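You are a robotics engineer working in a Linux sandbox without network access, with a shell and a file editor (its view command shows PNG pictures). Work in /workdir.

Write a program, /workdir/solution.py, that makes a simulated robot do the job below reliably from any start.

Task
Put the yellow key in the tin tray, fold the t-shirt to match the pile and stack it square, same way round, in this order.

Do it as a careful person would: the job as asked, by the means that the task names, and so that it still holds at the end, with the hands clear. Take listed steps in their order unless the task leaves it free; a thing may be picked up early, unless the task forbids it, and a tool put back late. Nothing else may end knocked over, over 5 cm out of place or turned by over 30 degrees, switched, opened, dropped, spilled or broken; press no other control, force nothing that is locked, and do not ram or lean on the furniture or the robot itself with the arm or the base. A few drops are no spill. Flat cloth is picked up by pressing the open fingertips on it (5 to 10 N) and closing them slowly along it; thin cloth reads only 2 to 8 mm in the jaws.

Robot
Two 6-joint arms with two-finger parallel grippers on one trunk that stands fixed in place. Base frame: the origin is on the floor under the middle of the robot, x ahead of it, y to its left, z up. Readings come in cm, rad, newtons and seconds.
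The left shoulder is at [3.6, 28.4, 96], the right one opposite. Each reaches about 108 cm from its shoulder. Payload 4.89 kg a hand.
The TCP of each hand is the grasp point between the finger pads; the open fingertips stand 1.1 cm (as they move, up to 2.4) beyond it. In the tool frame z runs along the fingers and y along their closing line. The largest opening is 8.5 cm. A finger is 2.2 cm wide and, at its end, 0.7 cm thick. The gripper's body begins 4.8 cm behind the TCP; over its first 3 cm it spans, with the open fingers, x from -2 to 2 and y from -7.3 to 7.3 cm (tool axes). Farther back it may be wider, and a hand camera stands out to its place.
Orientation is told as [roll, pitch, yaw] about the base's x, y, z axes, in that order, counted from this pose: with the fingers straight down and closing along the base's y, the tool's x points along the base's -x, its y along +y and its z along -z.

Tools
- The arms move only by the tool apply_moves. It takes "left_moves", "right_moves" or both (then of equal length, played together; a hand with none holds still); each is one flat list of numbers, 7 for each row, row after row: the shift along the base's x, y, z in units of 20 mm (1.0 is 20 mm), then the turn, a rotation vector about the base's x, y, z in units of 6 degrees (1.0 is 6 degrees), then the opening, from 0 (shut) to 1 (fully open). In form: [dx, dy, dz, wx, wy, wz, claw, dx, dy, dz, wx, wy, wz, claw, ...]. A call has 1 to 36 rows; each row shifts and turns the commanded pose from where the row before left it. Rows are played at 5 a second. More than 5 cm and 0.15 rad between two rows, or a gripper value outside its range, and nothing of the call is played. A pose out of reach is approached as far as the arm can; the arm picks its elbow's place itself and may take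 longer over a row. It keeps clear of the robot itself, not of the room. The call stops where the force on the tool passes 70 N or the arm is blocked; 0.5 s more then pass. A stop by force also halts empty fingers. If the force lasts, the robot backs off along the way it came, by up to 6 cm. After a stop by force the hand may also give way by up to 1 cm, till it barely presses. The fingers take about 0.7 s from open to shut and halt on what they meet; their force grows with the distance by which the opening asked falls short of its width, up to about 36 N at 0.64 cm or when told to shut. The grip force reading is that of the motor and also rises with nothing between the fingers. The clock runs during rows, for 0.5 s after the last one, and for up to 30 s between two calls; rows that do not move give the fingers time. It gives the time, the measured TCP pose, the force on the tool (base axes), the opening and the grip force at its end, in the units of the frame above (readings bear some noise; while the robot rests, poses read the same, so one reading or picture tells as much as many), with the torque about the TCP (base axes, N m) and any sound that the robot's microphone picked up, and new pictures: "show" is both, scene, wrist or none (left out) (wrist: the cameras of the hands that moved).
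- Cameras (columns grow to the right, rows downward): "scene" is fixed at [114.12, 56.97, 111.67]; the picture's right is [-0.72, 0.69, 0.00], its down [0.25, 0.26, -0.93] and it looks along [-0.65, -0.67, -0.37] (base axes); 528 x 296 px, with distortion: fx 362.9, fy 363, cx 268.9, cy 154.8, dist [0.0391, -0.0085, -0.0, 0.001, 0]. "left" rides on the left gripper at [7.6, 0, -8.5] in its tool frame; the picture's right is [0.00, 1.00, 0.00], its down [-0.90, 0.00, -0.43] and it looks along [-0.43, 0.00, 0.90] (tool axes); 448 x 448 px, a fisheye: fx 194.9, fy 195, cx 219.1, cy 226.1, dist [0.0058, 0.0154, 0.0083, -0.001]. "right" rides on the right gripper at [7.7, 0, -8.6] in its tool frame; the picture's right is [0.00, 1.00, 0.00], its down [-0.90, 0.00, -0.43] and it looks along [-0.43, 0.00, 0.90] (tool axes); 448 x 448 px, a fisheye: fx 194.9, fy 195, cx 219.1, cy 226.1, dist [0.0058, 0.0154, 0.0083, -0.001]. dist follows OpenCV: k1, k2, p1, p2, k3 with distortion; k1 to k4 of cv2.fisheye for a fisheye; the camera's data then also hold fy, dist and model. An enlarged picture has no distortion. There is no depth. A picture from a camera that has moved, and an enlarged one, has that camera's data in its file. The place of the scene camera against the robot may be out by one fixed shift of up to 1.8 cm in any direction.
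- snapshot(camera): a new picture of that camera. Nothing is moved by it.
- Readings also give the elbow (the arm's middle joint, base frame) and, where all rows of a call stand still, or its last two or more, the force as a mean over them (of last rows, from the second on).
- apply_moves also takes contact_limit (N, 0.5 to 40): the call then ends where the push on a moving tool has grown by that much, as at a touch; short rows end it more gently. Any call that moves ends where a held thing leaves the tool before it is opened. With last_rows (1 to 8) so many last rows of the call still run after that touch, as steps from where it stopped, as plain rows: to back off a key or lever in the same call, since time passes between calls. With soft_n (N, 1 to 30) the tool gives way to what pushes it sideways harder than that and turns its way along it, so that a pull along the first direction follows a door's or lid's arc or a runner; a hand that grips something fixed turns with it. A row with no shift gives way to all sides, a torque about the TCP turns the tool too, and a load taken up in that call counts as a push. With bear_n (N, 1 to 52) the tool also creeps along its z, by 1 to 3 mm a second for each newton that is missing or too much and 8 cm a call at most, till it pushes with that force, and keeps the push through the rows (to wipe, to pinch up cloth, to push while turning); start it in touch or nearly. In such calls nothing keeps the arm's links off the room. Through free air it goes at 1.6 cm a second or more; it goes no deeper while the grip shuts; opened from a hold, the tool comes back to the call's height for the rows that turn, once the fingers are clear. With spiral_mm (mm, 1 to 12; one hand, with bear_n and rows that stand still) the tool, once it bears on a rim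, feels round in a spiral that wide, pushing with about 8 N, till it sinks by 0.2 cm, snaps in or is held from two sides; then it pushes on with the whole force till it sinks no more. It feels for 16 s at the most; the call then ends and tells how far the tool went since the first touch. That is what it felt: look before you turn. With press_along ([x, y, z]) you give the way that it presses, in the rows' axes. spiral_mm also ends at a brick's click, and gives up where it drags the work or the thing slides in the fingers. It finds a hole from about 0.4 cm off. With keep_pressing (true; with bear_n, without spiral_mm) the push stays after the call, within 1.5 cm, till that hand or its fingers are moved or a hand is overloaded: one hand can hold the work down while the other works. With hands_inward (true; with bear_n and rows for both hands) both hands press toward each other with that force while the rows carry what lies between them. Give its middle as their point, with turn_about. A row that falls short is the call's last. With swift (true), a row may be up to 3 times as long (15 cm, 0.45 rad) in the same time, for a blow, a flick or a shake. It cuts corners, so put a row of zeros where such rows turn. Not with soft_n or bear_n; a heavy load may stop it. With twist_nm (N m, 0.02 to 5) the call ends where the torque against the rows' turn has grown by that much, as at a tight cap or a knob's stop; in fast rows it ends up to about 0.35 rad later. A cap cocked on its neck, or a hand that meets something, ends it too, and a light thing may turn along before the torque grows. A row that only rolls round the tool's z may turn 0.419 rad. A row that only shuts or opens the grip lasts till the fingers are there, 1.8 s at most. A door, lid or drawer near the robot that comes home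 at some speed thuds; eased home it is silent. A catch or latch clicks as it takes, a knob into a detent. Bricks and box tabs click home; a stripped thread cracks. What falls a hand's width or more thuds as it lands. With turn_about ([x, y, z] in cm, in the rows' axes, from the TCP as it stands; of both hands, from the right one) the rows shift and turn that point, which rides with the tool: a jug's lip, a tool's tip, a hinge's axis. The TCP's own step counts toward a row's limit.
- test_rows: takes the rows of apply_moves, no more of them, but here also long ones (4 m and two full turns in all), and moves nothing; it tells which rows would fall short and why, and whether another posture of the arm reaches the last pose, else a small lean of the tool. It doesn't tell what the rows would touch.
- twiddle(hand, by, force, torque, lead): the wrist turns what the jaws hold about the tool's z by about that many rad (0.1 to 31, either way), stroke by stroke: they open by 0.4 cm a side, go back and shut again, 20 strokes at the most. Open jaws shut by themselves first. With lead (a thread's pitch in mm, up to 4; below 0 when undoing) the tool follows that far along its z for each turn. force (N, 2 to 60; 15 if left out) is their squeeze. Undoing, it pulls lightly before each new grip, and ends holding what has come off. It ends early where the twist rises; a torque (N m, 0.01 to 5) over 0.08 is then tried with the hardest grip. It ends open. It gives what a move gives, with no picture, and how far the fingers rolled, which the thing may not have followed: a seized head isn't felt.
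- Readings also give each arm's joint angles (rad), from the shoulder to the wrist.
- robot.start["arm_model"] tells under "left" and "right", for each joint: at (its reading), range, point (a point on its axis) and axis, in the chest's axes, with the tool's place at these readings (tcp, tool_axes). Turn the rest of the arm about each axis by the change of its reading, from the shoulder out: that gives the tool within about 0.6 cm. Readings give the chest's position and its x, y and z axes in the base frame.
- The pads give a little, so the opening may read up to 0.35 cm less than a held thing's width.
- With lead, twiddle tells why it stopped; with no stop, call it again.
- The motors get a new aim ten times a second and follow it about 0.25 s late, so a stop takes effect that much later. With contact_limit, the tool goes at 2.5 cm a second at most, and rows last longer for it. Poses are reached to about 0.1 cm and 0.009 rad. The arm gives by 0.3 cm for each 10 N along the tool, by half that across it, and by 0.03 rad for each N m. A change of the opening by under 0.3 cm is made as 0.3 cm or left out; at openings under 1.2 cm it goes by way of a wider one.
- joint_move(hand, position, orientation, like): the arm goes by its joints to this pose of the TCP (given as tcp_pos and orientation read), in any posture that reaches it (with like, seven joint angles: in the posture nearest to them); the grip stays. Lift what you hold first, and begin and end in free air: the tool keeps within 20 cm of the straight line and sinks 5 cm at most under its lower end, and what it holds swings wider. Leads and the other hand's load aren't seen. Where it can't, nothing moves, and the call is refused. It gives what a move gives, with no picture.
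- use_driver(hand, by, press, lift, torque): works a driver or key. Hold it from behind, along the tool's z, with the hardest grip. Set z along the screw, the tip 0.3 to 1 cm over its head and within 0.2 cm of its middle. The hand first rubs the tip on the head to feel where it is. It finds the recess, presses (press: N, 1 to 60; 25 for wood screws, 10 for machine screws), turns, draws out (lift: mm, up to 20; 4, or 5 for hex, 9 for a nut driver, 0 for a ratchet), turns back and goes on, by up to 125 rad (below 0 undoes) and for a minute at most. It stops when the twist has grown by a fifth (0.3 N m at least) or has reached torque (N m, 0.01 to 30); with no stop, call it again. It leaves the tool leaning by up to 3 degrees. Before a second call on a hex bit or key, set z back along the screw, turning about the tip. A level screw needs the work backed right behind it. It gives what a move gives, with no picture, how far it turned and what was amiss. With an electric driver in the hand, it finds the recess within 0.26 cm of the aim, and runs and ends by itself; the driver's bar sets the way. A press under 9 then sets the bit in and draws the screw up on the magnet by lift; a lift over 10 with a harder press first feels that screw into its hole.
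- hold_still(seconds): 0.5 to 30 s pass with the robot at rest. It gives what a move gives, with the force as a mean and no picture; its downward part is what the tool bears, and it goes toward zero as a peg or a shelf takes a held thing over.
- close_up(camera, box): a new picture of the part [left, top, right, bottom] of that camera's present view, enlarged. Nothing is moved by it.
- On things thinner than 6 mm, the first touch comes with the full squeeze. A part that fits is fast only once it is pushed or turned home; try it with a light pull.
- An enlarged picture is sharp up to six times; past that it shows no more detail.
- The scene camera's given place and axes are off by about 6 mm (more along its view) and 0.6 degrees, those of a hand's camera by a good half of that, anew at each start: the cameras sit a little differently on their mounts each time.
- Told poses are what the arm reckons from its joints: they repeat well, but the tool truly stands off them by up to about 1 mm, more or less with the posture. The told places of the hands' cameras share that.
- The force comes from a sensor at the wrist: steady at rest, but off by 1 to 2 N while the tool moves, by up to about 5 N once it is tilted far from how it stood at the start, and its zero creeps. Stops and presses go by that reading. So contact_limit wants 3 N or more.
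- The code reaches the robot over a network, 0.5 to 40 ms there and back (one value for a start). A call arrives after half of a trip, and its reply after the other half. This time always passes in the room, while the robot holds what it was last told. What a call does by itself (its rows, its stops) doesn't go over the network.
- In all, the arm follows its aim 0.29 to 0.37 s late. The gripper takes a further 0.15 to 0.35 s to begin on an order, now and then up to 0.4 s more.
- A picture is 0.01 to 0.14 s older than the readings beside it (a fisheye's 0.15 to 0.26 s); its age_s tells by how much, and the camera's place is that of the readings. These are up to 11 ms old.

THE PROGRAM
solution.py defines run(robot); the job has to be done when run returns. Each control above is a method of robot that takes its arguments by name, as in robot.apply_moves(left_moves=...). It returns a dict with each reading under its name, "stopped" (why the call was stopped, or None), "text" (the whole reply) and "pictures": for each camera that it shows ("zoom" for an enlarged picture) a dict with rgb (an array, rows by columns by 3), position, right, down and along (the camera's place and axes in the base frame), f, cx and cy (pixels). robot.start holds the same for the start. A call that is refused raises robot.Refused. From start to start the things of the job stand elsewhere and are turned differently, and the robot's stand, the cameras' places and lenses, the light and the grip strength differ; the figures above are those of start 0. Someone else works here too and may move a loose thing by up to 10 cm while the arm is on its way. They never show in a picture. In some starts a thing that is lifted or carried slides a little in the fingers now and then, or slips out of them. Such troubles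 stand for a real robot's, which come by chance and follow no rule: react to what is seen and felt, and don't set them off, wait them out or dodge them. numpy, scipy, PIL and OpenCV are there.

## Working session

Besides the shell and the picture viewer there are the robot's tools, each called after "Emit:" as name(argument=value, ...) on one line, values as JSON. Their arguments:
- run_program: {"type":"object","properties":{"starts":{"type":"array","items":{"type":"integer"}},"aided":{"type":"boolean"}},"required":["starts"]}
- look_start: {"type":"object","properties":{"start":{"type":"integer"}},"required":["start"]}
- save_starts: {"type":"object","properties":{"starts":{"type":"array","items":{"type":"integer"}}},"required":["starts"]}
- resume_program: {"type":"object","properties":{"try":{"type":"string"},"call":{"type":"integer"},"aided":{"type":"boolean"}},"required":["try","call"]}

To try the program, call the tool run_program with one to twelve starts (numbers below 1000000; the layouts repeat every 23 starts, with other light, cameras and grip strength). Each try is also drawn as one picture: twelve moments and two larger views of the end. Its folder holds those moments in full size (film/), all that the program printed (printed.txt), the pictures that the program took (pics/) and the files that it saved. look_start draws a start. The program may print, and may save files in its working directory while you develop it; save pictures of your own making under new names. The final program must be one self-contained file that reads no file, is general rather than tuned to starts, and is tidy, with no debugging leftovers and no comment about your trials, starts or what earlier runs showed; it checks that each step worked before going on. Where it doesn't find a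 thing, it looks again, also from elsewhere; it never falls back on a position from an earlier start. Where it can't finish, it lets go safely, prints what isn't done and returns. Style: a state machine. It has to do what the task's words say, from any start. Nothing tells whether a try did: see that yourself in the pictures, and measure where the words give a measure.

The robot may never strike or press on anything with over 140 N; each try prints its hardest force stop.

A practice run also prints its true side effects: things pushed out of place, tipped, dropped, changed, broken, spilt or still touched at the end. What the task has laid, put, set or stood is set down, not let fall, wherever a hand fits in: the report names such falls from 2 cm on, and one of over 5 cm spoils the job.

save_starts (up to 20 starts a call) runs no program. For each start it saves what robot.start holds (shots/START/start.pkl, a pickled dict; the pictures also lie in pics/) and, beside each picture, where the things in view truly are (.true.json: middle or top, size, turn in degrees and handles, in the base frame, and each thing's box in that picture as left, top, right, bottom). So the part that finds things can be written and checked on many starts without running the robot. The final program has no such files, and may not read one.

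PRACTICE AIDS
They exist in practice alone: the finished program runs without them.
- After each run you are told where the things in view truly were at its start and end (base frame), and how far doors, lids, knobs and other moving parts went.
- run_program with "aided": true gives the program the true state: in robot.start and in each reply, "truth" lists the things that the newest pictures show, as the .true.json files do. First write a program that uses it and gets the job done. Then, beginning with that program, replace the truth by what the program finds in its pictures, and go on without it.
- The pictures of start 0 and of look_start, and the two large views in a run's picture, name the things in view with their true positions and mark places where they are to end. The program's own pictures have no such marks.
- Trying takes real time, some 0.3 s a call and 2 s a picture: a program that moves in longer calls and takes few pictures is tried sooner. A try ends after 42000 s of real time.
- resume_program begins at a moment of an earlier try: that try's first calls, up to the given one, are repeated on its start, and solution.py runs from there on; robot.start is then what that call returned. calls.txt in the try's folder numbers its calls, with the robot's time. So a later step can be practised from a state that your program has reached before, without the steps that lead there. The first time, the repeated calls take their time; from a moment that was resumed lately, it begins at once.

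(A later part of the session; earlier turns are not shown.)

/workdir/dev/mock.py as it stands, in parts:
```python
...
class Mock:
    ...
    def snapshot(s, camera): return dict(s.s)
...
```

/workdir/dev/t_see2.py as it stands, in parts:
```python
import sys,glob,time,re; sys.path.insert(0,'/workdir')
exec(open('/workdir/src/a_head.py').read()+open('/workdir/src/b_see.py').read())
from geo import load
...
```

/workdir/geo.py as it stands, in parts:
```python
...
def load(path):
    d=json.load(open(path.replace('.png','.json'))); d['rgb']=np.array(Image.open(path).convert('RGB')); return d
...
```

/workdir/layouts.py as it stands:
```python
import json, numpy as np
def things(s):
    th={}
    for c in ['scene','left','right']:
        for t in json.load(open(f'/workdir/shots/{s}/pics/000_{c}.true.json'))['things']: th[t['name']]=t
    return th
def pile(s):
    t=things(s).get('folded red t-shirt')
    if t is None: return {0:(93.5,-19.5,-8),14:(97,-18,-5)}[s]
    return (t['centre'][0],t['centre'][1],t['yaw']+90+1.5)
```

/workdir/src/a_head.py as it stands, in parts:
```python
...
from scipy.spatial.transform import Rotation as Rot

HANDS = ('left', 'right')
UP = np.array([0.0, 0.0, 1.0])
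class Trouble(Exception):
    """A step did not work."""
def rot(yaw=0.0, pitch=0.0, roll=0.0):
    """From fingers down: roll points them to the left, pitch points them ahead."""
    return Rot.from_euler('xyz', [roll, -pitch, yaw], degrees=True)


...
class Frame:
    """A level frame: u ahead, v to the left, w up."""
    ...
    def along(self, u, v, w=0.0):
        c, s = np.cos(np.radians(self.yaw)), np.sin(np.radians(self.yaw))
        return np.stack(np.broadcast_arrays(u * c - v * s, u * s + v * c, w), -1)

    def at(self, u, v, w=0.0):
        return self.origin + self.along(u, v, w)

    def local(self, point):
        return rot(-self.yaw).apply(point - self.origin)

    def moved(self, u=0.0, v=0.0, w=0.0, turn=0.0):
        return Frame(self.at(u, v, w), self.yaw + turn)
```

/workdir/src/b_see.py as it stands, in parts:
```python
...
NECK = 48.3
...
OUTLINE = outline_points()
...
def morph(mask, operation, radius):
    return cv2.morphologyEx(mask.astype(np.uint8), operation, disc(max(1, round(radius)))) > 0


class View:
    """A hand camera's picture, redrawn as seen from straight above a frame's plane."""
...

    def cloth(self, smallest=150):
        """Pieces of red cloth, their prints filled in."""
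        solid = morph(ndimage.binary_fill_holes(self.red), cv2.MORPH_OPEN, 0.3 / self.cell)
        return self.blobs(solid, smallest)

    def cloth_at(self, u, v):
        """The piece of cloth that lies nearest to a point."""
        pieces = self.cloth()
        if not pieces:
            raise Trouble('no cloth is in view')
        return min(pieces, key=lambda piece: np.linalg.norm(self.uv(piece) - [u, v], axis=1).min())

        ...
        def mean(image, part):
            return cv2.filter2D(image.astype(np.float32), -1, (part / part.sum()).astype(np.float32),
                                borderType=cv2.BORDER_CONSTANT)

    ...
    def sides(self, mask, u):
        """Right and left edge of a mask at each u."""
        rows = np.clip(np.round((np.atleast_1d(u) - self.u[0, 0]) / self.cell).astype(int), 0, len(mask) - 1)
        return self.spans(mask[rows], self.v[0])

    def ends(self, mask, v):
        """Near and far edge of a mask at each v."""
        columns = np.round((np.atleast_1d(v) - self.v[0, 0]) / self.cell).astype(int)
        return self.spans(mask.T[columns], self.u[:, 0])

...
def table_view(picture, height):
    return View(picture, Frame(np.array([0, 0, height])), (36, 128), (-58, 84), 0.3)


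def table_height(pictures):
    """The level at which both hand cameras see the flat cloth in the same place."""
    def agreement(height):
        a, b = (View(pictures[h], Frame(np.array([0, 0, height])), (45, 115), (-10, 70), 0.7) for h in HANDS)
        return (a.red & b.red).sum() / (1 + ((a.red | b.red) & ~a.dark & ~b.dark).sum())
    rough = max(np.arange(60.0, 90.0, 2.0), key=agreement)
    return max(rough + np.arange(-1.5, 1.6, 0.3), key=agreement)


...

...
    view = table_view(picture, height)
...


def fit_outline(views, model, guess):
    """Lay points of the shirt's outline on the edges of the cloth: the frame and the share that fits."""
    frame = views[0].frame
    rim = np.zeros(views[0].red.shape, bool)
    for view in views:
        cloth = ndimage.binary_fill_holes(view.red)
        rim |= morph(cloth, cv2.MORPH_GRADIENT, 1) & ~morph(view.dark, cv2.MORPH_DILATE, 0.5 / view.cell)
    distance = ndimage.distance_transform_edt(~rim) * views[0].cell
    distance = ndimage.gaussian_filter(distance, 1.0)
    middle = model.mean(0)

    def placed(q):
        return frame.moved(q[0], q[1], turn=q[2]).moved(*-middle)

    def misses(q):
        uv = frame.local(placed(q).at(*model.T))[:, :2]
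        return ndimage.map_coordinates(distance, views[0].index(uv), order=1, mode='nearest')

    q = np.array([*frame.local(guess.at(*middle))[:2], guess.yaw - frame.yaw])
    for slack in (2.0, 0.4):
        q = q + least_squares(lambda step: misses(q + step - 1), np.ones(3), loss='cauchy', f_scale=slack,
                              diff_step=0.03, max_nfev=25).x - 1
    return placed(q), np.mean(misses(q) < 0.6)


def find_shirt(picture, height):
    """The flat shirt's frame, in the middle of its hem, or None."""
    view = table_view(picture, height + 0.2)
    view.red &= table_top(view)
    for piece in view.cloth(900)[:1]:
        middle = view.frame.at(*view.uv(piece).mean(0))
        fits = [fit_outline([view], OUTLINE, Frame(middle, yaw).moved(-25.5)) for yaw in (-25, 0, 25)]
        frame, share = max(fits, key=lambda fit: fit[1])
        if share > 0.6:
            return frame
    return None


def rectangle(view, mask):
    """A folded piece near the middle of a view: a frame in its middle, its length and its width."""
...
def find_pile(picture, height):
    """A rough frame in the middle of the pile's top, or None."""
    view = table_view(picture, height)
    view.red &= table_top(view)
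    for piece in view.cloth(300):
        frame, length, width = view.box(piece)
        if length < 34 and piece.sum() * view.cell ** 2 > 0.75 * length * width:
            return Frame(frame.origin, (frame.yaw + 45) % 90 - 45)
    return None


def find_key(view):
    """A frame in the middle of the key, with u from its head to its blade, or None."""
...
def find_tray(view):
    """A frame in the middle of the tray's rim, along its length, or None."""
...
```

```bash
cd /workdir; cat > src/c_move.py <<'E'

# ---------------------------------------------------------------- moving

FINGER = 2.35           # from the TCP to the fingertips
FULL_OPENING = 8.5
TILTS = Rot.from_rotvec([(a, b, 0) for a in range(-56, 57, 4) for b in range(-56, 57, 4)], degrees=True)


@dataclass
class Goal:
    """Where a hand's fingertips go; None keeps the present attitude or opening."""
    tip: np.ndarray
    attitude: Rot = None
    opening: float = None


def fingers(attitude):
    return attitude.apply(-UP)


class Arms:
    """Both arms: their readings, and moves that stay within reach and apart from each other."""

    def __init__(self, robot):
        self.robot = robot
        self.now = dict(robot.start)
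        self.opening = {h: min(self.gap(h), FULL_OPENING) for h in HANDS}
        self.base = {h: np.add(self.now['chest position'], self.now['arm_model'][h]['point'][0]) for h in HANDS}
        self.floor = 0.0

    def attitude(self, hand):
        return Rot.from_euler('xyz', self.now[hand + '_orientation'])

    def tip(self, hand):
        return self.now[hand + '_tcp_pos'] + FINGER * fingers(self.attitude(hand))

    def gap(self, hand):
        return self.now[hand + '_finger_gap']

    def picture(self, hand):
        return self.robot.snapshot(camera=hand)['pictures'][hand]

    def links(self, hand, tip, attitudes):
        """For each attitude: the reach to spare, the camera's height, and balls that cover the arm."""
        side = 1 if hand == 'left' else -1
        base, z = self.base[hand], fingers(attitudes)
        palm, wrist = tip - 10.4 * z, tip - 26.55 * z
        camera = palm + attitudes.apply([-9, 0, 0])
        x, y, _ = (wrist - base).T
        heading = np.arctan2(y, x) + side * np.arcsin(13.4 / np.maximum(np.hypot(x, y), 14))
        ahead = np.c_[np.cos(heading), np.sin(heading), 0 * x]
        across = np.cross(UP, ahead)
        link = np.cross(z, across)
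        link /= np.linalg.norm(link, axis=1, keepdims=True)
        knuckle = wrist - 10 * link
        forearm = knuckle + side * 12.7 * across
        out, up = np.sum((knuckle - base) * ahead, 1), knuckle[:, 2] - base[2]
        span = np.hypot(out, up)
        rise = np.arctan2(up, out) + np.arccos(np.clip((span ** 2 + 42.5 ** 2 - 39.2 ** 2) / (85 * span), -1, 1))
        elbow = base + 42.5 * (np.cos(rise)[:, None] * ahead + np.sin(rise)[:, None] * UP)
        parts = [(palm, wrist - 3.2 * z, 4.0, 6), (camera, camera, 1.5, 1), (wrist, knuckle - 3 * link, 4.1, 4),
                 (knuckle, forearm, 4.3, 4), (forearm, elbow, 5.4, 9)]
        centres = np.concatenate([np.linspace(a, b, n, axis=1) for a, b, _, n in parts], axis=1)
        radii = np.concatenate([[radius] * n for _, _, radius, n in parts])
        return 81.7 - span, camera[:, 2], centres, radii

    def spare(self, hand, tip, attitude):
        return self.links(hand, tip, Rot.concatenate([attitude]))[0][0]

    def lean(self, goals, fixed=None, spare=0.7):
        """Tilt the hands as little as it takes to reach their goals and to keep apart."""
        options = {}
        for hand, goal in {**(fixed or {}), **goals}.items():
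            tilts = TILTS if hand in goals else Rot.identity(1)
            attitudes = tilts * goal.attitude
            reach, camera, centres, radii = self.links(hand, goal.tip, attitudes)
            cost = (np.degrees(tilts.magnitude()) ** 2 + 1e4 * np.maximum(0, spare - reach)
                    + 3e3 * np.maximum(0, self.floor + 4.5 - camera))
            keep = np.argsort(cost)[:60]
            options[hand] = (attitudes[keep], cost[keep], centres[keep])
        if len(options) == 1:
            return {h: Goal(g.tip, options[h][0][0], g.opening) for h, g in goals.items()}
        (_, cost_l, balls_l), (_, cost_r, balls_r) = options['left'], options['right']
        apart = cdist(balls_l.reshape(-1, 3), balls_r.reshape(-1, 3)).reshape(len(cost_l), len(radii), len(cost_r), -1)
        apart = (apart - radii[:, None, None] - radii).min((1, 3))
        cost = cost_l[:, None] + cost_r + 3e3 * np.maximum(0, 1.5 - apart)
        best = dict(zip(HANDS, np.unravel_index(cost.argmin(), cost.shape)))
        return {h: Goal(g.tip, options[h][0][int(best[h])], g.opening) for h, g in goals.items()}

    def level(self, hand, tip, yaw):
        """An attitude that reaches a point with both fingertips at one height, or None."""
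        leans = sorted(((t, p) for t in range(-30, 31, 5) for p in range(-36, 37, 2)),
                       key=lambda lean: 2 * lean[0] ** 2 + lean[1] ** 2)
        attitudes = Rot.concatenate([rot(yaw + turn, pitch) for turn, pitch in leans])
        good = np.flatnonzero(self.links(hand, tip, attitudes)[0] > 0.6)
        return attitudes[int(good[0])] if len(good) else None

    def move(self, *stops, step=4.8, **options):
        """Go through stops, each a goal for one or both hands, in rows of up to step cm."""
        state = {h: Goal(self.tip(h), self.attitude(h), self.opening[h]) for h in stops[0]}
        rows = {h: [] for h in state}
        for stop in stops:
            legs = {}
            for hand, goal in stop.items():
                old = state[hand]
                new = state[hand] = Goal(goal.tip, old.attitude if goal.attitude is None else goal.attitude,
                                         old.opening if goal.opening is None else goal.opening)
                shift = new.tip - old.tip - FINGER * (fingers(new.attitude) - fingers(old.attitude))
                legs[hand] = shift, (new.attitude * old.attitude.inv()).as_rotvec(degrees=True), old.opening, new.opening
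            count = int(np.ceil(max(max(np.linalg.norm(shift) / step, np.linalg.norm(turn) / 8.3, 1)
                                    for shift, turn, _, _ in legs.values())))
            for hand, (shift, turn, first, last) in legs.items():
                rows[hand] += [[*shift / count / 2, *turn / count / 6, opening / FULL_OPENING]
                               for opening in np.linspace(first, last, count + 1)[1:]]
        for first in range(0, len(rows[hand]), 36):
            batch = {h: np.array(rows[h][first:first + 36]) for h in rows}
            reply = self.robot.apply_moves(**{h + '_moves': batch[h].ravel().tolist() for h in batch}, **options)
            self.now.update(reply)
            self.opening.update({h: batch[h][-1, 6] * FULL_OPENING for h in batch})
            if reply['stopped']:
                break
        if 'contact_limit' not in options and any(np.linalg.norm(self.tip(h) - state[h].tip) > 3 for h in state):
            raise Trouble('a hand did not get where it was sent')
        return reply

    def shift(self, hands, offset, opening=None):
        """A stop at which hands stand shifted from where they are now."""
        return {h: Goal(self.tip(h) + offset, None, opening) for h in hands}

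    def touch(self, hand, depth=3.0):
        """Lower a hand until it touches something."""
        if not self.move(self.shift([hand], -depth * UP), step=0.5, contact_limit=3.5)['stopped']:
            raise Trouble('the fingers found nothing to touch')

E
sed -i 's/^from scipy.spatial.transform import Rotation as Rot/from scipy.spatial.distance import cdist\nfrom scipy.spatial.transform import Rotation as Rot/' src/a_head.py
python3 - <<'E'
s=open('/workdir/src/b_see.py').read()
s=s.replace("    print('%.2f' % value, end=' ')\n","")
s=s.replace('''def fit_outline(''','''def table_edge(picture, height):
    """How far ahead the table begins."""
    view = table_view(picture, height)
    solid = morph(morph(view.pale & (view.grey > 0.55) | view.red & (view.grey > 0.35), cv2.MORPH_CLOSE, 2), cv2.MORPH_OPEN, 4)
    near = np.abs(view.v[0] - picture['position'][1]) < 25
    return view.u[np.argmax(solid[:, near].mean(1) > 0.7), 0]


def fit_outline(''')
open('/workdir/src/b_see.py','w').write(s)
E
cat > src/d_job.py <<'E'

# ---------------------------------------------------------------- the job

PINCH = 3.6             # opening from which flat cloth is pinched
SCOOP = 5.0             # opening from which a folded edge is taken
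PILE_HEIGHT = 4.1
HALF_WIDTH = 10.5
P = dict(du=1.5, slack=0.4, still=False, hem_in=2.2, land=1.9, alpha=25, advance=0.0, beta=35, lift=8, brush=0.0, gamma=55)


def hold(yaw, swing, skew, bend):
    """Attitude of a hand on a cloth's side edge.

    The cloth leaves the edge downward, or swung to the left; the fingers point into it, skewed
    ahead, and bent out of its plane.
    """
    return rot(yaw) * rot(roll=swing) * rot(pitch=skew) * rot(roll=bend)


class Job:
    """A state machine: each state does one step, checks it and returns the next state."""

    def __init__(self, robot):
        self.arms = Arms(robot)
        self.table = self.edge = None
        self.shirt = self.pile = self.tray = self.key = self.packet = None

    # ---- shared moves

    def look(self, **places):
        """Hold hand cameras over points (x, y, height of the camera) and take their pictures."""
        goals = {h: Goal(np.add(place, [9.5, 0, -9.4]), rot(pitch=10), FULL_OPENING) for h, place in places.items()}
        reply = self.arms.move(self.arms.lean(goals), show='wrist')
        return {h: reply['pictures'][h] for h in places}

    def parked(self, hand):
        return {hand: Goal(np.array([52, 48 if hand == 'left' else -30, self.table + 28]), rot())}

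    def pinch(self, hands, inward):
        """Press the open fingertips on the cloth and shut them along it."""
        arms = self.arms
        for hand in hands:
            arms.touch(hand)
        slide = inward * PINCH / 2 * P['still']
        stops = [arms.shift(hands, -0.24 * UP)]
        stops += [arms.shift(hands, (0.07 * t - 0.24) * UP + max(0, t - 0.2) * slide, PINCH * (1 - t)) for t in (0.25, 0.5, 0.75, 1)]
        stops += [arms.shift(hands, -0.17 * UP + slide)] * 2
        arms.move(*stops)

    def check_grip(self, hands):
        if any(self.arms.gap(h) < 0.1 for h in hands):
            raise Trouble('the cloth is not in the fingers')

    def brush_off(self, hands, outward, rise=0.0):
        """Let go of an edge and stroke it flat on the way out."""
        arms = self.arms
        arms.move(*[arms.shift(hands, rise * UP + d * outward, 2.2) for d in (0.15, 0.4, 0.8, 4.5)],
                  arms.shift(hands, 4.5 * outward + 7 * UP - [2, 0, 0]), step=2.5)

    # ---- the key

    def survey(self):
        z = self.arms.base['left'][2]
        pictures = self.look(left=(68, 30, z + 22), right=(72, -16, z + 16))
        self.table = self.arms.floor = table_height(pictures)
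        self.edge = table_edge(pictures['left'], self.table)
        self.shirt = find_shirt(pictures['left'], self.table)
        self.pile = find_pile(pictures['right'], self.table + PILE_HEIGHT - 0.8)
        self.key = find_key(self.around(pictures['right'], np.array([68, -8]), 1.2, 30))
        self.tray = find_tray(self.around(pictures['right'], np.array([68, -16]), 1.8, 30))
        for name in ('shirt', 'pile', 'key', 'tray'):
            if getattr(self, name) is None:
                raise Trouble(f'the {name} is not in view')
        return self.take_key

    def around(self, picture, point, height, reach):
        frame = Frame(np.array([point[0], point[1], self.table + height]))
        return View(picture, frame, (-reach, reach), (-reach, reach))

    def take_key(self):
        arms = self.arms
        for _ in range(4):
            yaw = (self.key.yaw + 90) % 180 - 90
            above = self.key.at(-1.9, 0, 6)
            picture = arms.move({'right': Goal(above, rot(yaw), 5.0)}, show='wrist')['pictures']['right']
            self.key = find_key(self.around(picture, above, 1.2, 17))
            if self.key is None:
                raise Trouble('the key is not where it was')
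            if np.linalg.norm(self.key.at(-1.9, 0, 6) - above) < 2:
                break
        head = self.key.at(-1.9, 0)
        yaw += (self.key.yaw - yaw + 90) % 180 - 90
        arms.move({'right': Goal(head + 3 * UP, rot(yaw))}, {'right': Goal(head + 0.2 * UP)}, step=3)
        arms.touch('right', 4)
        self.table = arms.floor = arms.tip('right')[2] + 0.25
        arms.move(arms.shift(['right'], 0.6 * UP), arms.shift(['right'], 0.6 * UP, 1.3))
        arms.move(arms.shift(['right'], 7 * UP))
        if not 1.5 < arms.gap('right') < 2.6:
            raise Trouble('the key is not in the fingers')
        self.key_turn = self.key.yaw - yaw
        return self.put_key

    def put_key(self):
        arms = self.arms
        for _ in range(4):
            yaw = np.degrees(arms.attitude('right').as_euler('xyz')[2])
            yaw = min((self.tray.yaw + k for k in (-180, 0, 180) if abs(self.tray.yaw + k) < 115), key=lambda a: abs(a - yaw))
            above = Frame(self.tray.origin, yaw + self.key_turn).at(-1.9, 0, 7)
            picture = arms.move({'right': Goal(above, rot(yaw))}, show='wrist')['pictures']['right']
            old, self.tray = self.tray, find_tray(self.around(picture, above, 1.8, 20))
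            if self.tray is None:
                raise Trouble('the tray is not where it was')
            if np.linalg.norm((self.tray.origin - old.origin)[:2]) < 2:
                break
        yaw += (self.tray.yaw - yaw + 90) % 180 - 90
        spot = Frame(self.tray.origin, yaw + self.key_turn).at(-1.9, 0, 0.2)
        arms.move({'right': Goal(spot + 3 * UP, rot(yaw))}, {'right': Goal(spot)}, step=3)
        arms.touch('right')
        arms.move(arms.shift(['right'], 0 * UP, 3.4), arms.shift(['right'], 6 * UP))
        return self.check_key

    def check_key(self):
        picture = self.look(right=self.tray.at(0, 0, 22))['right']
        self.key = find_key(self.around(picture, self.tray.origin, 1.5, 25))
        self.tray = find_tray(self.around(picture, self.tray.origin, 1.8, 25))
        if self.key is None or self.tray is None:
            raise Trouble('the key and the tray are not both in view')
        if any(np.any(np.abs(self.tray.local(self.key.at(u, 0))[:2]) > [5.5, 4.2]) for u in (-3.5, 3.5)):
            raise Trouble('the key is not inside the tray')
        return self.see_shirt

    # ---- the shirt

    def shirt_view(self):
        x, y, _ = self.shirt.at(21, 0)
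        picture = self.look(left=(min(x, 82), y, self.table + 40))['left']
        return View(picture, self.shirt.moved(w=self.table + 0.5 - self.shirt.origin[2]), (-12, 62), (-38, 38))

    def see_shirt(self):
        self.arms.move(self.parked('right'))
        self.shirt, share = fit_outline([self.shirt_view()], OUTLINE, self.shirt)
        self.shirt.origin[2] = self.table
        if share < 0.6:
            raise Trouble('the shirt is not where it was')
        return self.fold_right

    def fold_side(self, side, crease):
        """Turn one side in by its sleeve, so that the crease lies that far from the shirt's middle."""
        arms, shirt = self.arms, self.shirt
        inward = shirt.along(0, -side)
        for u, v in ((37.3, 26), (35.5, 25), (33.5, 23.8)):
            spot = shirt.at(u, side * v)
            attitude = arms.level('left', spot, shirt.yaw)
            if attitude is not None:
                break
        else:
            raise Trouble('the sleeve is out of reach')
        arms.move({'left': Goal(spot + 6 * UP, attitude, PINCH)}, {'left': Goal(spot + 1.2 * UP)})
        self.pinch(['left'], inward)
        start = arms.tip('left')
        travel = 2 * (v - PINCH / 2 - crease + P['slack'])
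        end = start + travel * inward + shirt.along(P['du'], 0)
        end[2] = self.table + (1.7 if side < 0 else 2.1)
        stops = []
        for angle in np.linspace(0, np.pi, 9)[1:]:
            part = (1 - np.cos(angle)) / 2
            tip = start + (end - start) * part + 0.33 * travel * np.sin(angle) * UP
            ahead = arms.lean({'left': Goal(tip + 4.5 * part * inward, rot(shirt.yaw, 0, side * 42 * part))})
            stops.append({'left': Goal(tip, ahead['left'].attitude)})
        arms.move(*stops, step=4)
        self.check_grip(['left'])
        self.brush_off(['left'], inward, 0.4)

    def fold_right(self):
        self.fold_side(-1, HALF_WIDTH)
        view = self.shirt_view()
        self.shirt, share = fit_outline([view], OUTLINE[OUTLINE[:, 1] > -7], self.shirt)
        self.shirt.origin[2] = self.table
        right = self.edges(view)[0]
        print('right edge', right.round(1), 'share', round(share, 2))
        self.right_edge = -np.median(right)
        return self.fold_left

    def edges(self, view):
        """The right and left edge of the cloth along the shirt, from the shirt's middle line."""
        us = np.array([3.0, 12, 22, 32, 42])
        return [self.shirt.local(view.frame.at(us, v))[:, 1] for v in view.sides(view.cloth_at(25, 0), us)]

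    def fold_left(self):
        self.fold_side(1, np.clip(2 * HALF_WIDTH - self.right_edge, HALF_WIDTH - 0.7, HALF_WIDTH + 0.7))
        view = self.shirt_view()
        self.shirt, share = fit_outline([view], OUTLINE[np.abs(OUTLINE[:, 1]) < 9], self.shirt)
        self.shirt.origin[2] = self.table
        right, left = self.edges(view)
        print('edges', right.round(1), left.round(1), 'share', round(share, 2))
        strip = view.cloth_at(25, 0)
        us = np.linspace(4, 42, 20)
        slope, offset = np.polyfit(us, np.mean(view.sides(strip, us), 0), 1)
        hem = view.ends(strip, offset + np.array([7.4, -7.4]))[0]
        self.strip = view.frame.moved(hem.mean(), offset, -0.5, np.degrees(np.arctan(slope)))
        self.hem_spots = {h: view.frame.at(u + P['hem_in'], offset + v, -0.5) for h, u, v in zip(HANDS, hem, (7.4, -7.4))}
        return self.fold_hem

    def plan_drag(self):
        """Where to drag the hem so that the packet lies within both arms' reach: the crease's frame."""
        crease_x = max(52, self.edge + 2)
        others = np.vstack([self.pile.at(np.linspace(-12, 12, 5), 11), self.tray.origin + [0, 6, 0]])
        plans = []
        for y in np.arange(0.0, 45.0):
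            hands, tail = self.strip.at(2, 0), self.strip.at(38, 0)
            goal = np.array([crease_x - 19, y, self.table])
            for point in np.linspace(hands, goal, 12):
                tail = point + 36 * (tail - point) / np.linalg.norm(tail - point)
            crease = Frame(goal, np.degrees(np.arctan2(*(tail - goal)[1::-1]))).moved(19)
            room = np.linalg.norm(crease.at(np.linspace(0, 24, 7), -11)[:, None] - others, axis=-1).min()
            reach = np.linalg.norm((crease.at(22, -7.4) - self.arms.base['right'])[:2])
            plans.append((30 * max(0, 9 - room) + max(0, reach - 92) + 0.012 * crease.yaw ** 2, y, crease))
        return min(plans)[2]

    def fold_hem(self):
        arms = self.arms
        crease = self.plan_drag()
        spin = {'left': rot(-90), 'right': rot(90)}

        def both(frame, u, w, pitch, beyond=0.0):
            goals = arms.lean({h: Goal(frame.at(u + beyond, v, w), rot(frame.yaw, pitch) * spin[h]) for h, v in zip(HANDS, (7.4, -7.4))})
            return {h: Goal(goal.tip - frame.along(beyond, 0), goal.attitude) for h, goal in goals.items()}

        attitudes = {h: arms.level(h, self.hem_spots[h], self.strip.yaw + turn) for h, turn in zip(HANDS, (-90, 90))}
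        arms.move(*[{h: Goal(self.hem_spots[h] + w * UP, attitudes[h], PINCH) for h in HANDS} for w in (7, 1.5)])
        self.pinch(HANDS, self.strip.along(1, 0))

        def arc(frame, angle):
            radius = 20.2 - 2.2 * np.sin(np.radians(angle))
            return both(frame, radius * np.cos(np.radians(angle)), P['land'] + (radius - P['land']) * np.sin(np.radians(angle)),
                        np.interp(angle, [0, 160], [-25, 20]), np.interp(angle, [0, 90], [4.5, 0]))

        reply = arms.move(arms.shift(HANDS, 3 * UP - self.strip.along(1, 0)), both(crease, -19, 6.5, 20),
                          *[arc(crease, angle) for angle in (135, 110, 85)], step=4, show='wrist')
        self.check_grip(HANDS)
        views = [View(reply['pictures'][h], crease.moved(w=0.4), (8, 40), (-20, 20)) for h in HANDS]
        far = np.median([view.ends(view.cloth_at(15, 0), np.linspace(-8, 8, 9))[1] for view in views])
        us = np.linspace(11, far - 4, 8)
        middle = (views[0].sides(views[0].cloth_at(15, 0), us)[1] + views[1].sides(views[1].cloth_at(15, 0), us)[0]) / 2
        guess = crease.moved(far - 48.8, middle.mean())
        collar, share = fit_outline(views, OUTLINE[(np.abs(OUTLINE[:, 1]) < 9.5) & (OUTLINE[:, 0] > 40)], guess)
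        neck = crease.local(collar.at(NECK, 0))
        print('crease', crease, 'far', far, 'middle', middle.round(1), 'neck', neck.round(1), 'yaw', collar.yaw - crease.yaw, 'share', share)
        turn = np.degrees(np.arctan(np.polyfit(us, middle, 1)[0]))
        crease = crease.moved(neck[0], middle[-1], turn=np.clip(turn, -6, 6)).moved(-23.5)
        arms.move(*[arc(crease, angle) for angle in (60, 40, 20, 0)], step=4)
        self.check_grip(HANDS)
        self.brush_off(HANDS, crease.along(1, 0), P['brush'])
        self.packet = crease.moved(12.2)
        return self.see_packet

    def see_packet(self):
        pictures = self.look(left=self.packet.at(0, 0, 30), right=self.pile.at(-2, 0, 30))
        for _ in range(2):
            view = View(pictures['right'], self.pile, (-22, 22), (-22, 22))
            self.pile, *self.pile_size = rectangle(view, view.cloth_at(0, 0))
            view = View(pictures['left'], self.packet.moved(w=0.8), (-22, 22), (-22, 22))
            self.packet, *self.size = rectangle(view, view.cloth_at(0, 0))
            self.packet.origin[2] = self.table
        print('packet', self.packet, np.round(self.size, 1), 'pile', self.pile, np.round(self.pile_size, 1))
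        us = np.array([3.2, 20.0]) - self.size[0] / 2
        self.edge_spots = {h: view.frame.at(u, v, -0.8) for h, u, v in zip(HANDS, us, view.sides(view.cloth_at(0, 0), us)[0])}
        return self.stack

    def stack(self):
        arms, packet = self.arms, self.packet
        pile = Frame(np.array([*self.pile.origin[:2], self.table + PILE_HEIGHT]), self.pile.yaw)
        skew = {'left': P['beta'], 'right': 0}
        half = self.size[1] / 2

        goals = arms.lean({h: Goal(self.edge_spots[h] + packet.along(0, 1.5), hold(packet.yaw, 90, skew[h], P['alpha'] - 90)) for h in HANDS})
        jaws = {h: goals[h].attitude.apply([0, 1, 0]) for h in HANDS}
        inward = {h: (jaws[h] - jaws[h][2] * UP) / np.hypot(*jaws[h][:2]) for h in HANDS}
        spots = {h: self.edge_spots[h] - 0.9 * inward[h] + SCOOP / 2 * jaws[h] for h in HANDS}
        ready = {h: Goal(spots[h] + 9 * UP, goals[h].attitude, SCOOP) for h in HANDS}
        arms.move({'left': ready['left']})
        arms.move({'right': ready['right']}, )
        arms.move({h: Goal(spots[h] + 1.6 * UP) for h in HANDS}, step=4)
        for hand in HANDS:
            arms.touch(hand)
        arms.move(*[{h: Goal(arms.tip(h) - (0.15 + t * max(0, SCOOP / 2 * jaws[h][2] - 0.45)) * UP + t * P['advance'] * inward[h], None, SCOOP * (1 - t))
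                     for h in HANDS} for t in (0, 0.25, 0.5, 0.75, 1, 1, 1)])
        held = {h: packet.local(arms.tip(h)) for h in HANDS}
        depth = {h: held[h][1] + half for h in HANDS}
        print('depth', depth)

        def both(frame, v, w, swing, bend, beyond=0.0):
            goals = arms.lean({h: Goal(frame.at(held[h][0], v + beyond, w), hold(frame.yaw, swing, skew[h], bend)) for h in HANDS})
            return {h: Goal(goal.tip - frame.along(0, beyond), goal.attitude) for h, goal in goals.items()}

        edge = np.mean([held[h][1] for h in HANDS])
        hang = half - edge
        arms.move(*[both(packet, edge + P['lift'] * part, w, swing, bend) for part, w, swing, bend in
                    ((0.1, 4, 75, -52), (0.45, 11, 45, -30), (0.85, 19, 20, -12), (1, hang + 7.5, 0, 0))], step=3)
        self.check_grip(HANDS)
        for start in np.arange(-half - 1.5, half):
            goal = both(pile, start, hang + 2, 0, 0)['left']
            if arms.spare('left', goal.tip, goal.attitude) > 0.4:
                break
        short = max(0, start + half)
        print('start', start, 'short', short)
        arms.move(both(pile, start + 16, hang + 3.5, 0, 0), both(pile, start + 8, hang + 3.2, 0, 0),
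                  *[both(pile, start, hang + 2, 0, 0)] * 3, step=3)
        end = short - edge
        g = P['gamma']
        arms.move(*[both(pile, start + (end - start) * part, 1.6 + (hang - 1.6) * height, swing, bend, 4.5 * part ** 3) for part, height, swing, bend in
                    ((0.06, 0.94, 0, 0), (0.33, 0.72, -12, 2), (0.6, 0.47, -30, g - 45), (0.84, 0.2, -60, g - 22), (1, 0, -90, g))], step=2.5)
        self.brush_off(HANDS, pile.along(0, 1), 0.1)
        return self.finish

    def finish(self):
        self.arms.move(self.parked('left'))
        self.look(right=self.pile.at(0, 0, 30))
        return None


def run(robot):
    job = Job(robot)
    state = job.survey
    while state:
        print('STATE', state.__name__, job.arms.now['time'])
        state = state()
E
cat > dev/spy.py <<'E'


import time as _time
class Spy:
    """Development only: logs every call and takes scene pictures while cloth is held."""
    def __init__(s, robot):
        s.r = robot; s.start = robot.start; s.Refused = robot.Refused; s.n = 0
    def __getattr__(s, k): return getattr(s.r, k)
    def apply_moves(s, **kw):
        t = _time.time(); hands = [h for h in HANDS if h + '_moves' in kw]
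        held = any(kw[h + '_moves'][-1] == 0 for h in hands)
        if held and SHOTS: kw['show'] = 'both'
        rep = s.r.apply_moves(**kw); s.n += 1
        print(f"  #{s.n} t={rep['time']:.1f} real={_time.time()-t:.0f} " + ' | '.join(f"{h[0]} {np.round(rep[h+'_tcp_pos'],1).tolist()} o={np.round(np.degrees(rep[h+'_orientation'])).astype(int).tolist()} f={rep[h+'_wrist_force']} gap={rep[h+'_finger_gap']} gf={rep[h+'_finger_force']}" for h in hands), ('STOP ' + str(rep['stopped'])[:60]) if rep['stopped'] else '', 'SHORT ' + rep['text'][:300] if 'short' in rep['text'] else '')
        return rep
SHOTS = True
KEYS = {57.36: 21, 70.47: 16, 69.14: 18, 59.6: 13, 54.5: 14, 51.52: 5, 52.18: 4, 58.86: 1, 59.05: 17, 52.24: 0, 64.94: 3, 54.27: 8}
_run = run
def run(robot):
    P.update(VARIANTS.get(round(robot.start['left_tcp_pos'][0], 2), {}))
    print(P)
    _run(Spy(robot))
E
python3 - <<'E'
import pickle
print({s:pickle.load(open(f'/workdir/shots/{s}/start.pkl','rb'))['left_tcp_pos'] for s in range(23)})
s=pickle.load(open('/workdir/shots/3/start.pkl','rb')); print(list(s), {k:type(v) for k,v in s['pictures']['left'].items()})
E
```

```text
{0: [52.24, 20.47, 106.99], 1: [58.86, 31.19, 104.43], 2: [58.89, 43.19, 103.37], 3: [64.94, 39.62, 101.21], 4: [52.18, 20.38, 107.44], 5: [51.52, 32.08, 102.78], 6: [71.66, 34.21, 100.16], 7: [62.47, 26.36, 105.19], 8: [54.27, 35.92, 100.81], 9: [56.26, 42.93, 104.55], 10: [52.04, 20.71, 99.97], 11: [58.61, 27.86, 97.59], 12: [55.62, 38.85, 102.7], 13: [59.6, 27.51, 101.17], 14: [54.5, 35.98, 101.04], 15: [52.9, 31.73, 104.3], 16: [70.47, 26.53, 101.75], 17: [59.05, 20.46, 97.67], 18: [69.14, 20.85, 97.53], 19: [63.41, 21.35, 103.83], 20: [51.1, 23.19, 107.33], 21: [57.36, 32.34, 104.12], 22: [54.62, 27.89, 97.77]}
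['stopped', 'text', 'time', 'left_tcp_pos', 'left_orientation', 'left_wrist_force', 'left_ft_torque', 'left_finger_gap', 'left_finger_force', 'left_joint angles', 'left_elbow', 'right_tcp_pos', 'right_orientation', 'right_wrist_force', 'right_ft_torque', 'right_finger_gap', 'right_finger_force', 'right_joint angles', 'right_elbow', 'chest position', 'chest axes', 'pictures', 'arm_model'] {'position': <class 'numpy.ndarray'>, 'right': <class 'numpy.ndarray'>, 'down': <class 'numpy.ndarray'>, 'along': <class 'numpy.ndarray'>, 'f': <class 'float'>, 'cx': <class 'float'>, 'cy': <class 'float'>, 'fy': <class 'float'>, 'dist': <class 'numpy.ndarray'>, 'model': <class 'str'>, 'age_s': <class 'float'>, 'rgb': <class 'numpy.ndarray'>}
```

```bash
cd /workdir; python3 - <<'E'
s=open('src/c_move.py').read()
s=s.replace("""        for stop in stops:
            legs = {}""","""        for stop in stops + stops[-1:] * ('show' in options):
            legs = {}""")
open('src/c_move.py','w').write(s)
E
cat > dev/mock2.py <<'E'
"""Kinematic stand-in with drawn pictures, only to catch errors before a slow run."""
import sys, pickle, numpy as np, cv2, time
sys.path.insert(0,'/workdir')
from layouts import things, pile
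G={}
src=open('/workdir/solution.py').read(); exec(compile(src,'solution.py','exec'),G)
Rot,Frame,HO=G['Rot'],G['Frame'],G['HALF_OUTLINE']
jobs=[]; J=G['Job']; init=J.__init__
def i2(s,r): init(s,r); jobs.append(s)
J.__init__=i2
def rect(a,b,c,d): return np.array([(a,c),(b,c),(b,d),(a,d)],float)
class Mock:
    class Refused(Exception): pass
    def __init__(s,n):
        s.start=pickle.load(open(f'/workdir/shots/{n}/start.pkl','rb')); s.s=dict(s.start); T=things(n)
        c=np.array(T['red t-shirt']['own_corners']); ax=(c[2]+c[3]-c[0]-c[1])
        s.F=Frame(np.array([*(c[0]+c[1])[:2]/2,74.3]),np.degrees(np.arctan2(ax[1],ax[0])))
        p={0:(91.4,-22.3,-2),14:(93.5,-16.5,17)}.get(n,pile(n)); s.G=Frame(np.array([p[0],p[1],77.3]),p[2])
        s.K=Frame(np.array([*T['yellow key']['centre'][:2],75.2]),T['yellow key']['yaw']+90); s.T=Frame(np.array([*T['tin tray']['centre'][:2],75.8]),T['tin tray']['yaw'])
        s.edge={4:45,2:45,16:45,22:45,15:45,0:55,5:55,8:55,10:55,20:55,13:60,14:60}.get(n,50); s.stage=0; s.claw={'left':1,'right':1}; s.worst={}; s.key=True
        k=s.start['pictures']['left']; c,r=np.meshgrid(np.arange(448),np.arange(448)); x=(c-k['cx'])/k['f']; y=(r-k['cy'])/k['fy']; t=np.hypot(x,y)+1e-9
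        s.ray=np.stack([x/t*np.sin(t),y/t*np.sin(t),np.cos(t)],-1); s.k=k
    def render(s,h):
        R=Rot.from_euler('xyz',s.s[h+'_orientation'])*Rot.from_euler('y',180,degrees=True); p=np.array(s.s[h+'_tcp_pos'])+R.apply([7.6,0,-8.5])
        A=R.apply([[0,1,0],[-.902,0,-.431],[-.431,0,.902]]); d=s.ray@A; im=np.full((448,448,3),(50,35,28),np.uint8)
        def draw(F,poly,col):
            t=(F.origin[2]-p[2])/np.minimum(d[...,2],-1e-3); uv=F.local((p+d*t[...,None]).reshape(-1,3))[:,:2].reshape(448,448,2)
            m=np.zeros((1500,1500),np.uint8); cv2.fillPoly(m,[np.round((poly+[10,75])*10).astype(np.int32)+[100,0]][:1] if 0 else [np.round((poly+[20,60])*10).astype(np.int32)],1)
            q=((uv+[20,60])*10).astype(np.float32); im[cv2.remap(m,q[...,0],q[...,1],cv2.INTER_NEAREST)>0]=col
        draw(Frame(np.array([0,0,74.])),rect(s.edge,s.edge+76,-50,75),(220,220,215))
        full=np.vstack([HO,HO[::-1]*[1,-1]]); st=s.stage
        if st>=1: full[:,1]=np.maximum(full[:,1],-10.6)
        if st>=2: full[:,1]=np.minimum(full[:,1],10.6)
        if st==3: full[:,0]=np.maximum(full[:,0],25.5)
        if st<4: draw(s.F,full,(205,95,85))
        draw(s.G,rect(-11.6,11.6,-10.5,10.5),(205,95,85))
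        draw(s.T,rect(-5.5,5.5,-4.25,4.25),(70,70,70)); draw(s.T,rect(-4.9,4.9,-3.65,3.65),(170,170,170))
        if s.key:
            for r,c in ((rect(-3.9,.4,-1,1),(230,190,60)),(rect(0,3.9,-.5,.5),(230,190,60)),(rect(-3,-.3,-.7,.7),(230,230,230))): draw(s.K,r,c)
        return dict(s.k,rgb=im,position=p,right=A[0],down=A[1],along=A[2],dist=np.zeros(4))
    def snapshot(s,camera): return dict(s.s,pictures={camera:s.render(camera)})
    def note(s,k,v):
        if v<s.worst.get(k,(1e9,))[0]: s.worst[k]=(round(float(v),1),round(s.s['time']))
    def apply_moves(s,show='none',contact_limit=None,**kw):
        H=[h for h in ('left','right') if h+'_moves' in kw]; rows={h:np.array(kw[h+'_moves']).reshape(-1,7) for h in H}; A=jobs[-1].arms; s.s['stopped']=None
        n=len(rows[H[0]]); assert n<=36 and all(len(r)==n for r in rows.values())
        P={h:(np.array(s.s[h+'_tcp_pos']),Rot.from_euler('xyz',s.s[h+'_orientation'])) for h in ('left','right')}
        for i in range(n):
            for h in H:
                r=rows[h][i]; assert np.linalg.norm(r[:3])*2<=5 and np.radians(np.linalg.norm(r[3:6])*6)<=0.15 and 0<=r[6]<=1,r
                P[h]=(P[h][0]+2*r[:3],Rot.from_rotvec(np.radians(6*r[3:6]))*P[h][1])
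                if s.claw[h]==0 and r[6]>0 and h=='left': s.stage+=1
                if h=='right' and abs(s.claw[h]*8.5-1.3)<.01 and r[6]*8.5>2:
                    s.K=Frame(s.T.origin-[0,0,.4],s.T.yaw); s.key=True
                s.claw[h]=r[6]
            L={h:A.links(h,P[h][0]+2.35*P[h][1].apply([0,0,-1]),Rot.concatenate([P[h][1]])) for h in P}
            for h in H:
                s.note('reach'+h[0],L[h][0][0]); s.note('cam',L[h][1][0]-74)
                x=P[h][1].apply([1,0,0]); lk=L[h][2][0,7]-L[h][2][0,10]; z=P[h][1].apply([0,0,-1]); s.note('j6',175-abs(np.degrees(np.arctan2(np.cross(lk,x)@z,lk@x)))); s.note('x',P[h][0][0])
            s.note('apart',(G['cdist'](L['left'][2][0],L['right'][2][0])-L['left'][3][:,None]-L['right'][3]).min())
            if s.stage==2 and s.claw['left']==0 and len(H)==2:
                hd=(P['left'][0]+P['right'][0])/2; tail=s.F.at(38,0); v=(tail-hd)[:2]
                if np.linalg.norm(v)>36: s.F=Frame(np.array([*hd[:2],74.3]),np.degrees(np.arctan2(v[1],v[0]))).moved(-2)
            if contact_limit:
                p,R=P[H[0]]; low=min((p+R.apply([0,k*s.claw[H[0]]*4.25,-2.15]))[2] for k in (-1,1))
                if low<74.2+(0.6 if abs(s.claw[H[0]]*8.5-1.3)<.01 else 0): s.s['stopped']='touch'; break
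        for h in H:
            s.s[h+'_tcp_pos']=P[h][0].round(2).tolist(); s.s[h+'_orientation']=P[h][1].as_euler('xyz').round(3).tolist(); g=s.claw[h]*8.5
            s.s[h+'_finger_gap']=1.88 if abs(g-1.3)<.01 else round(max(0.3,g),2)
            if abs(g-1.3)<.01: s.key=False
        s.s['time']+=(i+1)*0.2+0.5
        return dict(s.s,text='',pictures={h:s.render(h) for h in H} if show!='none' else {})
if __name__=='__main__':
    import io,contextlib,traceback
    G['SHOTS']=False
    for n in map(int,sys.argv[2:]):
        m=Mock(n); o=io.StringIO()
        try:
            with contextlib.redirect_stdout(o): G['run'](m)
        except Exception: o.write(traceback.format_exc()[-700:]); print(o.getvalue()[-1100:])
        if sys.argv[1]=='v': print(o.getvalue())
        print(n,'t',round(m.s['time']),m.worst,[l for l in o.getvalue().split('\n') if l.startswith('start')],'packet',np.round([*jobs[-1].packet.origin[:2],jobs[-1].packet.yaw]) if jobs[-1].packet else None)
E
cat > build.sh <<'E'
cd /workdir; cat src/a_head.py src/b_see.py src/c_move.py src/d_job.py > solution.py
if [ "$1" = dev ]; then cat dev/spy.py dev/variants.py >> solution.py; fi
E
echo "VARIANTS = {}" > dev/variants.py; sh build.sh dev; python3 dev/mock2.py v 1 | cut -c1-200
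```

```text
{'du': 1.5, 'slack': 0.4, 'still': False, 'hem_in': 2.2, 'land': 1.9, 'alpha': 25, 'advance': 0.0, 'beta': 35, 'lift': 8, 'brush': 0.0, 'gamma': 55}
STATE survey 0.0
  #1 t=1.7 real=0 l [77.1, 30.0, 110.9] o=[0, -10, 0] f=[0.0, 0.0, 0.0] gap=8.5 gf=0.0 | r [81.1, -16.0, 104.9] o=[0, -10, 0] f=[0.0, 0.0, 0.0] gap=8.5 gf=0.1  
Traceback (most recent call last):
  File "/workdir/dev/mock2.py", line 79, in <module>
    with contextlib.redirect_stdout(o): G['run'](m)
                                        ~~~~~~~~^^^
  File "solution.py", line 779, in run
    _run(Spy(robot))
    ~~~~^^^^^^^^^^^^
  File "solution.py", line 757, in run
    state = state()
  File "solution.py", line 503, in survey
    raise Trouble(f'the {name} is not in view')
Trouble: the pile is not in view

{'du': 1.5, 'slack': 0.4, 'still': False, 'hem_in': 2.2, 'land': 1.9, 'alpha': 25, 'advance': 0.0, 'beta': 35, 'lift': 8, 'brush': 0.0, 'gamma': 55}
STATE survey 0.0
  #1 t=1.7 real=0 l [77.1, 30.0, 110.9] o=[0, -10, 0] f=[0.0, 0.0, 0.0] gap=8.5 gf=0.0 | r [81.1, -16.0, 104.9] o=[0, -10, 0] f=[0.0, 0.0, 0.0] gap=8.5 gf=0.1  
Traceback (most recent call last):
  File "/workdir/dev/mock2.py", line 79, in <module>
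    with contextlib.redirect_stdout(o): G['run'](m)
                                        ~~~~~~~~^^^
  File "solution.py", line 779, in run
    _run(Spy(robot))
    ~~~~^^^^^^^^^^^^
  File "solution.py", line 757, in run
    state = state()
  File "solution.py", line 503, in survey
    raise Trouble(f'the {name} is not in view')
Trouble: the pile is not in view

1 t 2 {'reachl': (13.9, 0), 'cam': (37.3, 0), 'j6': (165.2, 0), 'x': (62.5, 0), 'reachr': (10.2, 0), 'apart': (38.0, 0)} [] packet None
```

```bash
cd /workdir; python3 - <<'E'
s=open('src/b_see.py').read()
s=s.replace('''    def cloth(self, smallest=150):
        """Pieces of red cloth, their prints filled in."""
        solid = morph(ndimage.binary_fill_holes(self.red), cv2.MORPH_OPEN, 0.3 / self.cell)''','''    def cloth(self, smallest=150, bridge=0.6):
        """Pieces of red cloth, their prints filled in, cut apart where they join more narrowly than bridge."""
        solid = morph(ndimage.binary_fill_holes(self.red), cv2.MORPH_OPEN, bridge / 2 / self.cell)''')
s=s.replace("view.cloth(900)[:1]","view.cloth(900, 9)[:1]").replace("view.cloth(300):","view.cloth(300, 9):")
open('src/b_see.py','w').write(s)
E
sh build.sh dev; python3 dev/mock2.py v 1 | sed 's/f=\[[^]]*\] //g; s/real=0 //; s/gf=[0-9.]*//g' | cut -c1-200; python3 dev/t_see.py 2>&1 | head -3
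```

```text
{'du': 1.5, 'slack': 0.4, 'still': False, 'hem_in': 2.2, 'land': 1.9, 'alpha': 25, 'advance': 0.0, 'beta': 35, 'lift': 8, 'brush': 0.0, 'gamma': 55}
STATE survey 0.0
  #1 t=1.7 l [77.1, 30.0, 110.9] o=[0, -10, 0] gap=8.5  | r [81.1, -16.0, 104.9] o=[0, -10, 0] gap=8.5   
STATE take_key 1.7000000000000002
  #2 t=4.4 r [59.2, -6.5, 83.8] o=[0, 0, -78] gap=5.0   
  #3 t=5.5 r [59.0, -6.3, 78.0] o=[0, 0, -78] gap=5.0   
  #4 t=6.8 r [59.0, -6.3, 76.0] o=[0, 0, -78] gap=5.0  STOP touch 
  #5 t=7.7 r [59.0, -6.3, 76.6] o=[0, 0, -78] gap=1.88   
  #6 t=8.6 r [59.0, -6.3, 83.6] o=[0, 0, -78] gap=1.88   
STATE put_key 8.6
  #7 t=10.1 r [60.0, -23.9, 85.4] o=[0, 0, -90] gap=1.88   
  #8 t=11.2 r [60.0, -24.0, 78.3] o=[0, 0, -90] gap=1.88   
  #9 t=12.3 r [60.0, -24.0, 76.8] o=[0, 0, -90] gap=1.88  STOP touch 
  #10 t=13.4 r [60.0, -24.0, 82.8] o=[0, 0, -90] gap=3.4   
STATE check_key 13.399999999999999
  #11 t=16.3 r [69.1, -22.1, 90.7] o=[0, -10, 0] gap=8.5   
STATE see_shirt 16.299999999999997
  #12 t=17.8 r [52.0, -30.0, 104.3] o=[0, 0, 0] gap=8.5   
  #13 t=19.3 l [90.5, 21.1, 106.9] o=[0, -10, 0] gap=8.5   
STATE fold_right 19.299999999999997
  #14 t=21.6 l [96.1, -5.1, 77.2] o=[0, -30, -6] gap=3.6   
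  #15 t=22.7 l [96.1, -5.1, 75.7] o=[0, -30, -6] gap=3.6  STOP touch 
  #16 t=24.6 l [96.1, -5.1, 75.5] o=[0, -30, -6] gap=0.3   
  #17 t=28.1 l [99.1, 24.5, 77.4] o=[-42, -8, -1] gap=0.3   
  #18 t=30.2 l [97.2, 29.0, 84.4] o=[-42, -8, -1] gap=2.2   
  #19 t=32.1 l [90.5, 21.1, 106.9] o=[0, -10, 0] gap=8.5   
right edge [-10.7 -10.7 -10.7 -10.7 -10.7] share 1.0
STATE fold_left 32.1
  #20 t=34.4 l [98.1, 46.8, 77.5] o=[0, -2, -1] gap=3.6   
  #21 t=35.5 l [98.1, 46.8, 76.0] o=[0, -2, -1] gap=3.6  STOP touch 
  #22 t=37.4 l [98.1, 46.8, 75.8] o=[0, -2, -1] gap=0.3   
  #23 t=40.5 l [98.3, 17.4, 78.1] o=[17, -24, 4] gap=0.3   
  #24 t=42.6 l [96.3, 12.9, 85.1] o=[17, -24, 4] gap=2.2   
  #25 t=44.3 l [90.5, 21.1, 106.9] o=[0, -10, 0] gap=8.5   
edges [-10.7 -10.7 -10.7 -10.7 -10.7] [10.5 10.5 10.7 10.5 10.7] share 0.95
STATE fold_hem 44.300000000000004
  #26 t=47.4 l [62.9, 28.7, 77.8] o=[0, 0, -91] gap=3.6  | r [62.6, 13.9, 77.8] o=[0, 0, 89] gap=3.6   
  #27 t=48.5 l [62.9, 28.7, 76.3] o=[0, 0, -91] gap=3.6  STOP touch 
  #28 t=49.6 r [62.6, 13.9, 76.3] o=[0, 0, 89] gap=3.6  STOP touch 
  #29 t=51.5 l [62.9, 28.7, 76.1] o=[0, 0, -91] gap=0.3  | r [62.6, 13.9, 76.1] o=[0, 0, 89] gap=0.3   
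  #30 t=55.8 l [53.7, 28.4, 94.2] o=[-1, 0, -90] gap=0.3  | r [53.7, 13.6, 94.2] o=[1, 0, 90] gap=0.3   
crease Frame(origin=array([52.09999234, 20.98293541, 73.95      ]), yaw=np.float64(-0.05145943592015407)) far 26.899999999999935 middle [-0.1 -0.  -0.  -0.  -0.  -0.  -0.  -0. ] neck [26.3  0.1  0.4] 
  #31 t=58.1 l [76.0, 28.4, 78.0] o=[-25, 0, -90] gap=0.3  | r [75.3, 13.1, 78.1] o=[5, -12, 92] gap=0.3   
  #32 t=60.2 l [78.6, 28.4, 85.0] o=[-25, 0, -90] gap=2.2  | r [77.8, 13.1, 85.1] o=[5, -12, 92] gap=2.2   
STATE see_packet 60.20000000000001
  #33 t=63.3 l [76.2, 20.9, 96.9] o=[0, -10, 0] gap=8.5  | r [92.0, -18.2, 100.5] o=[0, -10, 0] gap=8.5   
packet Frame(origin=array([67.64635356, 20.94531389, 73.95      ]), yaw=np.float64(-0.09800091208115408)) [23.4 21. ] pile Frame(origin=array([ 84.99234078, -17.92225326,  77.6       ]), yaw=np.float6
STATE stack 63.30000000000001
  #34 t=65.0 l [59.4, 10.8, 86.1] o=[25, 0, -35] gap=5.0   
  #35 t=67.1 r [76.0, 11.4, 86.1] o=[25, 0, 0] gap=5.0   
  #36 t=68.0 l [59.4, 10.8, 78.7] o=[25, 0, -35] gap=5.0  | r [76.0, 11.4, 78.7] o=[25, 0, 0] gap=5.0   
  #37 t=69.3 l [59.4, 10.8, 76.7] o=[25, 0, -35] gap=5.0  STOP touch 
  #38 t=70.6 r [76.0, 11.4, 76.7] o=[25, 0, 0] gap=5.0  STOP touch 
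  #39 t=72.5 l [59.4, 10.8, 76.0] o=[25, 0, -35] gap=0.3  | r [76.0, 11.4, 76.0] o=[25, 0, 0] gap=0.3   
depth {'left': np.float64(1.1233863519425782), 'right': np.float64(1.9614848334230235)}
  #40 t=75.2 l [58.7, 20.0, 102.8] o=[0, -35, 0] gap=0.3  | r [75.6, 19.5, 103.2] o=[12, -12, -1] gap=0.3   
start -11.999999999999963 short 0
  #41 t=80.1 l [77.5, -30.6, 101.1] o=[-24, -42, 24] gap=0.3  | r [94.8, -28.5, 101.8] o=[-1, -8, 9] gap=0.3   
  #42 t=83.6 l [75.1, -9.1, 81.4] o=[-41, 0, 44] gap=0.3  | r [91.3, -7.1, 81.8] o=[-21, -14, 7] gap=0.3   
  #43 t=85.7 l [72.4, -4.6, 88.4] o=[-41, 0, 44] gap=2.2  | r [88.7, -2.6, 88.8] o=[-21, -14, 7] gap=2.2   
STATE finish 85.70000000000002
  #44 t=88.8 l [52.0, 48.0, 104.3] o=[0, 0, 0] gap=2.2   
  #45 t=90.5 r [94.1, -17.9, 100.5] o=[0, -10, 0] gap=8.5   

1 t 91 {'reachl': (0.4, 25), 'cam': (3.9, 23), 'j6': (75.2, 8), 'x': (32.3, 52), 'reachr': (0.8, 89), 'apart': (1.2, 80)} ['start -11.999999999999963 short 0'] packet [68. 21. -0.]
Traceback (most recent call last):
  File "/workdir/dev/t_see.py", line 20, in <module>
    o+=' key %s %.0f %.1f'%(k[0].local(np.array(K['centre']))[:2].round(1),(k[0].yaw-K['yaw']-90+180)%360-180,k[1]) if k else ' NOKEY'
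```

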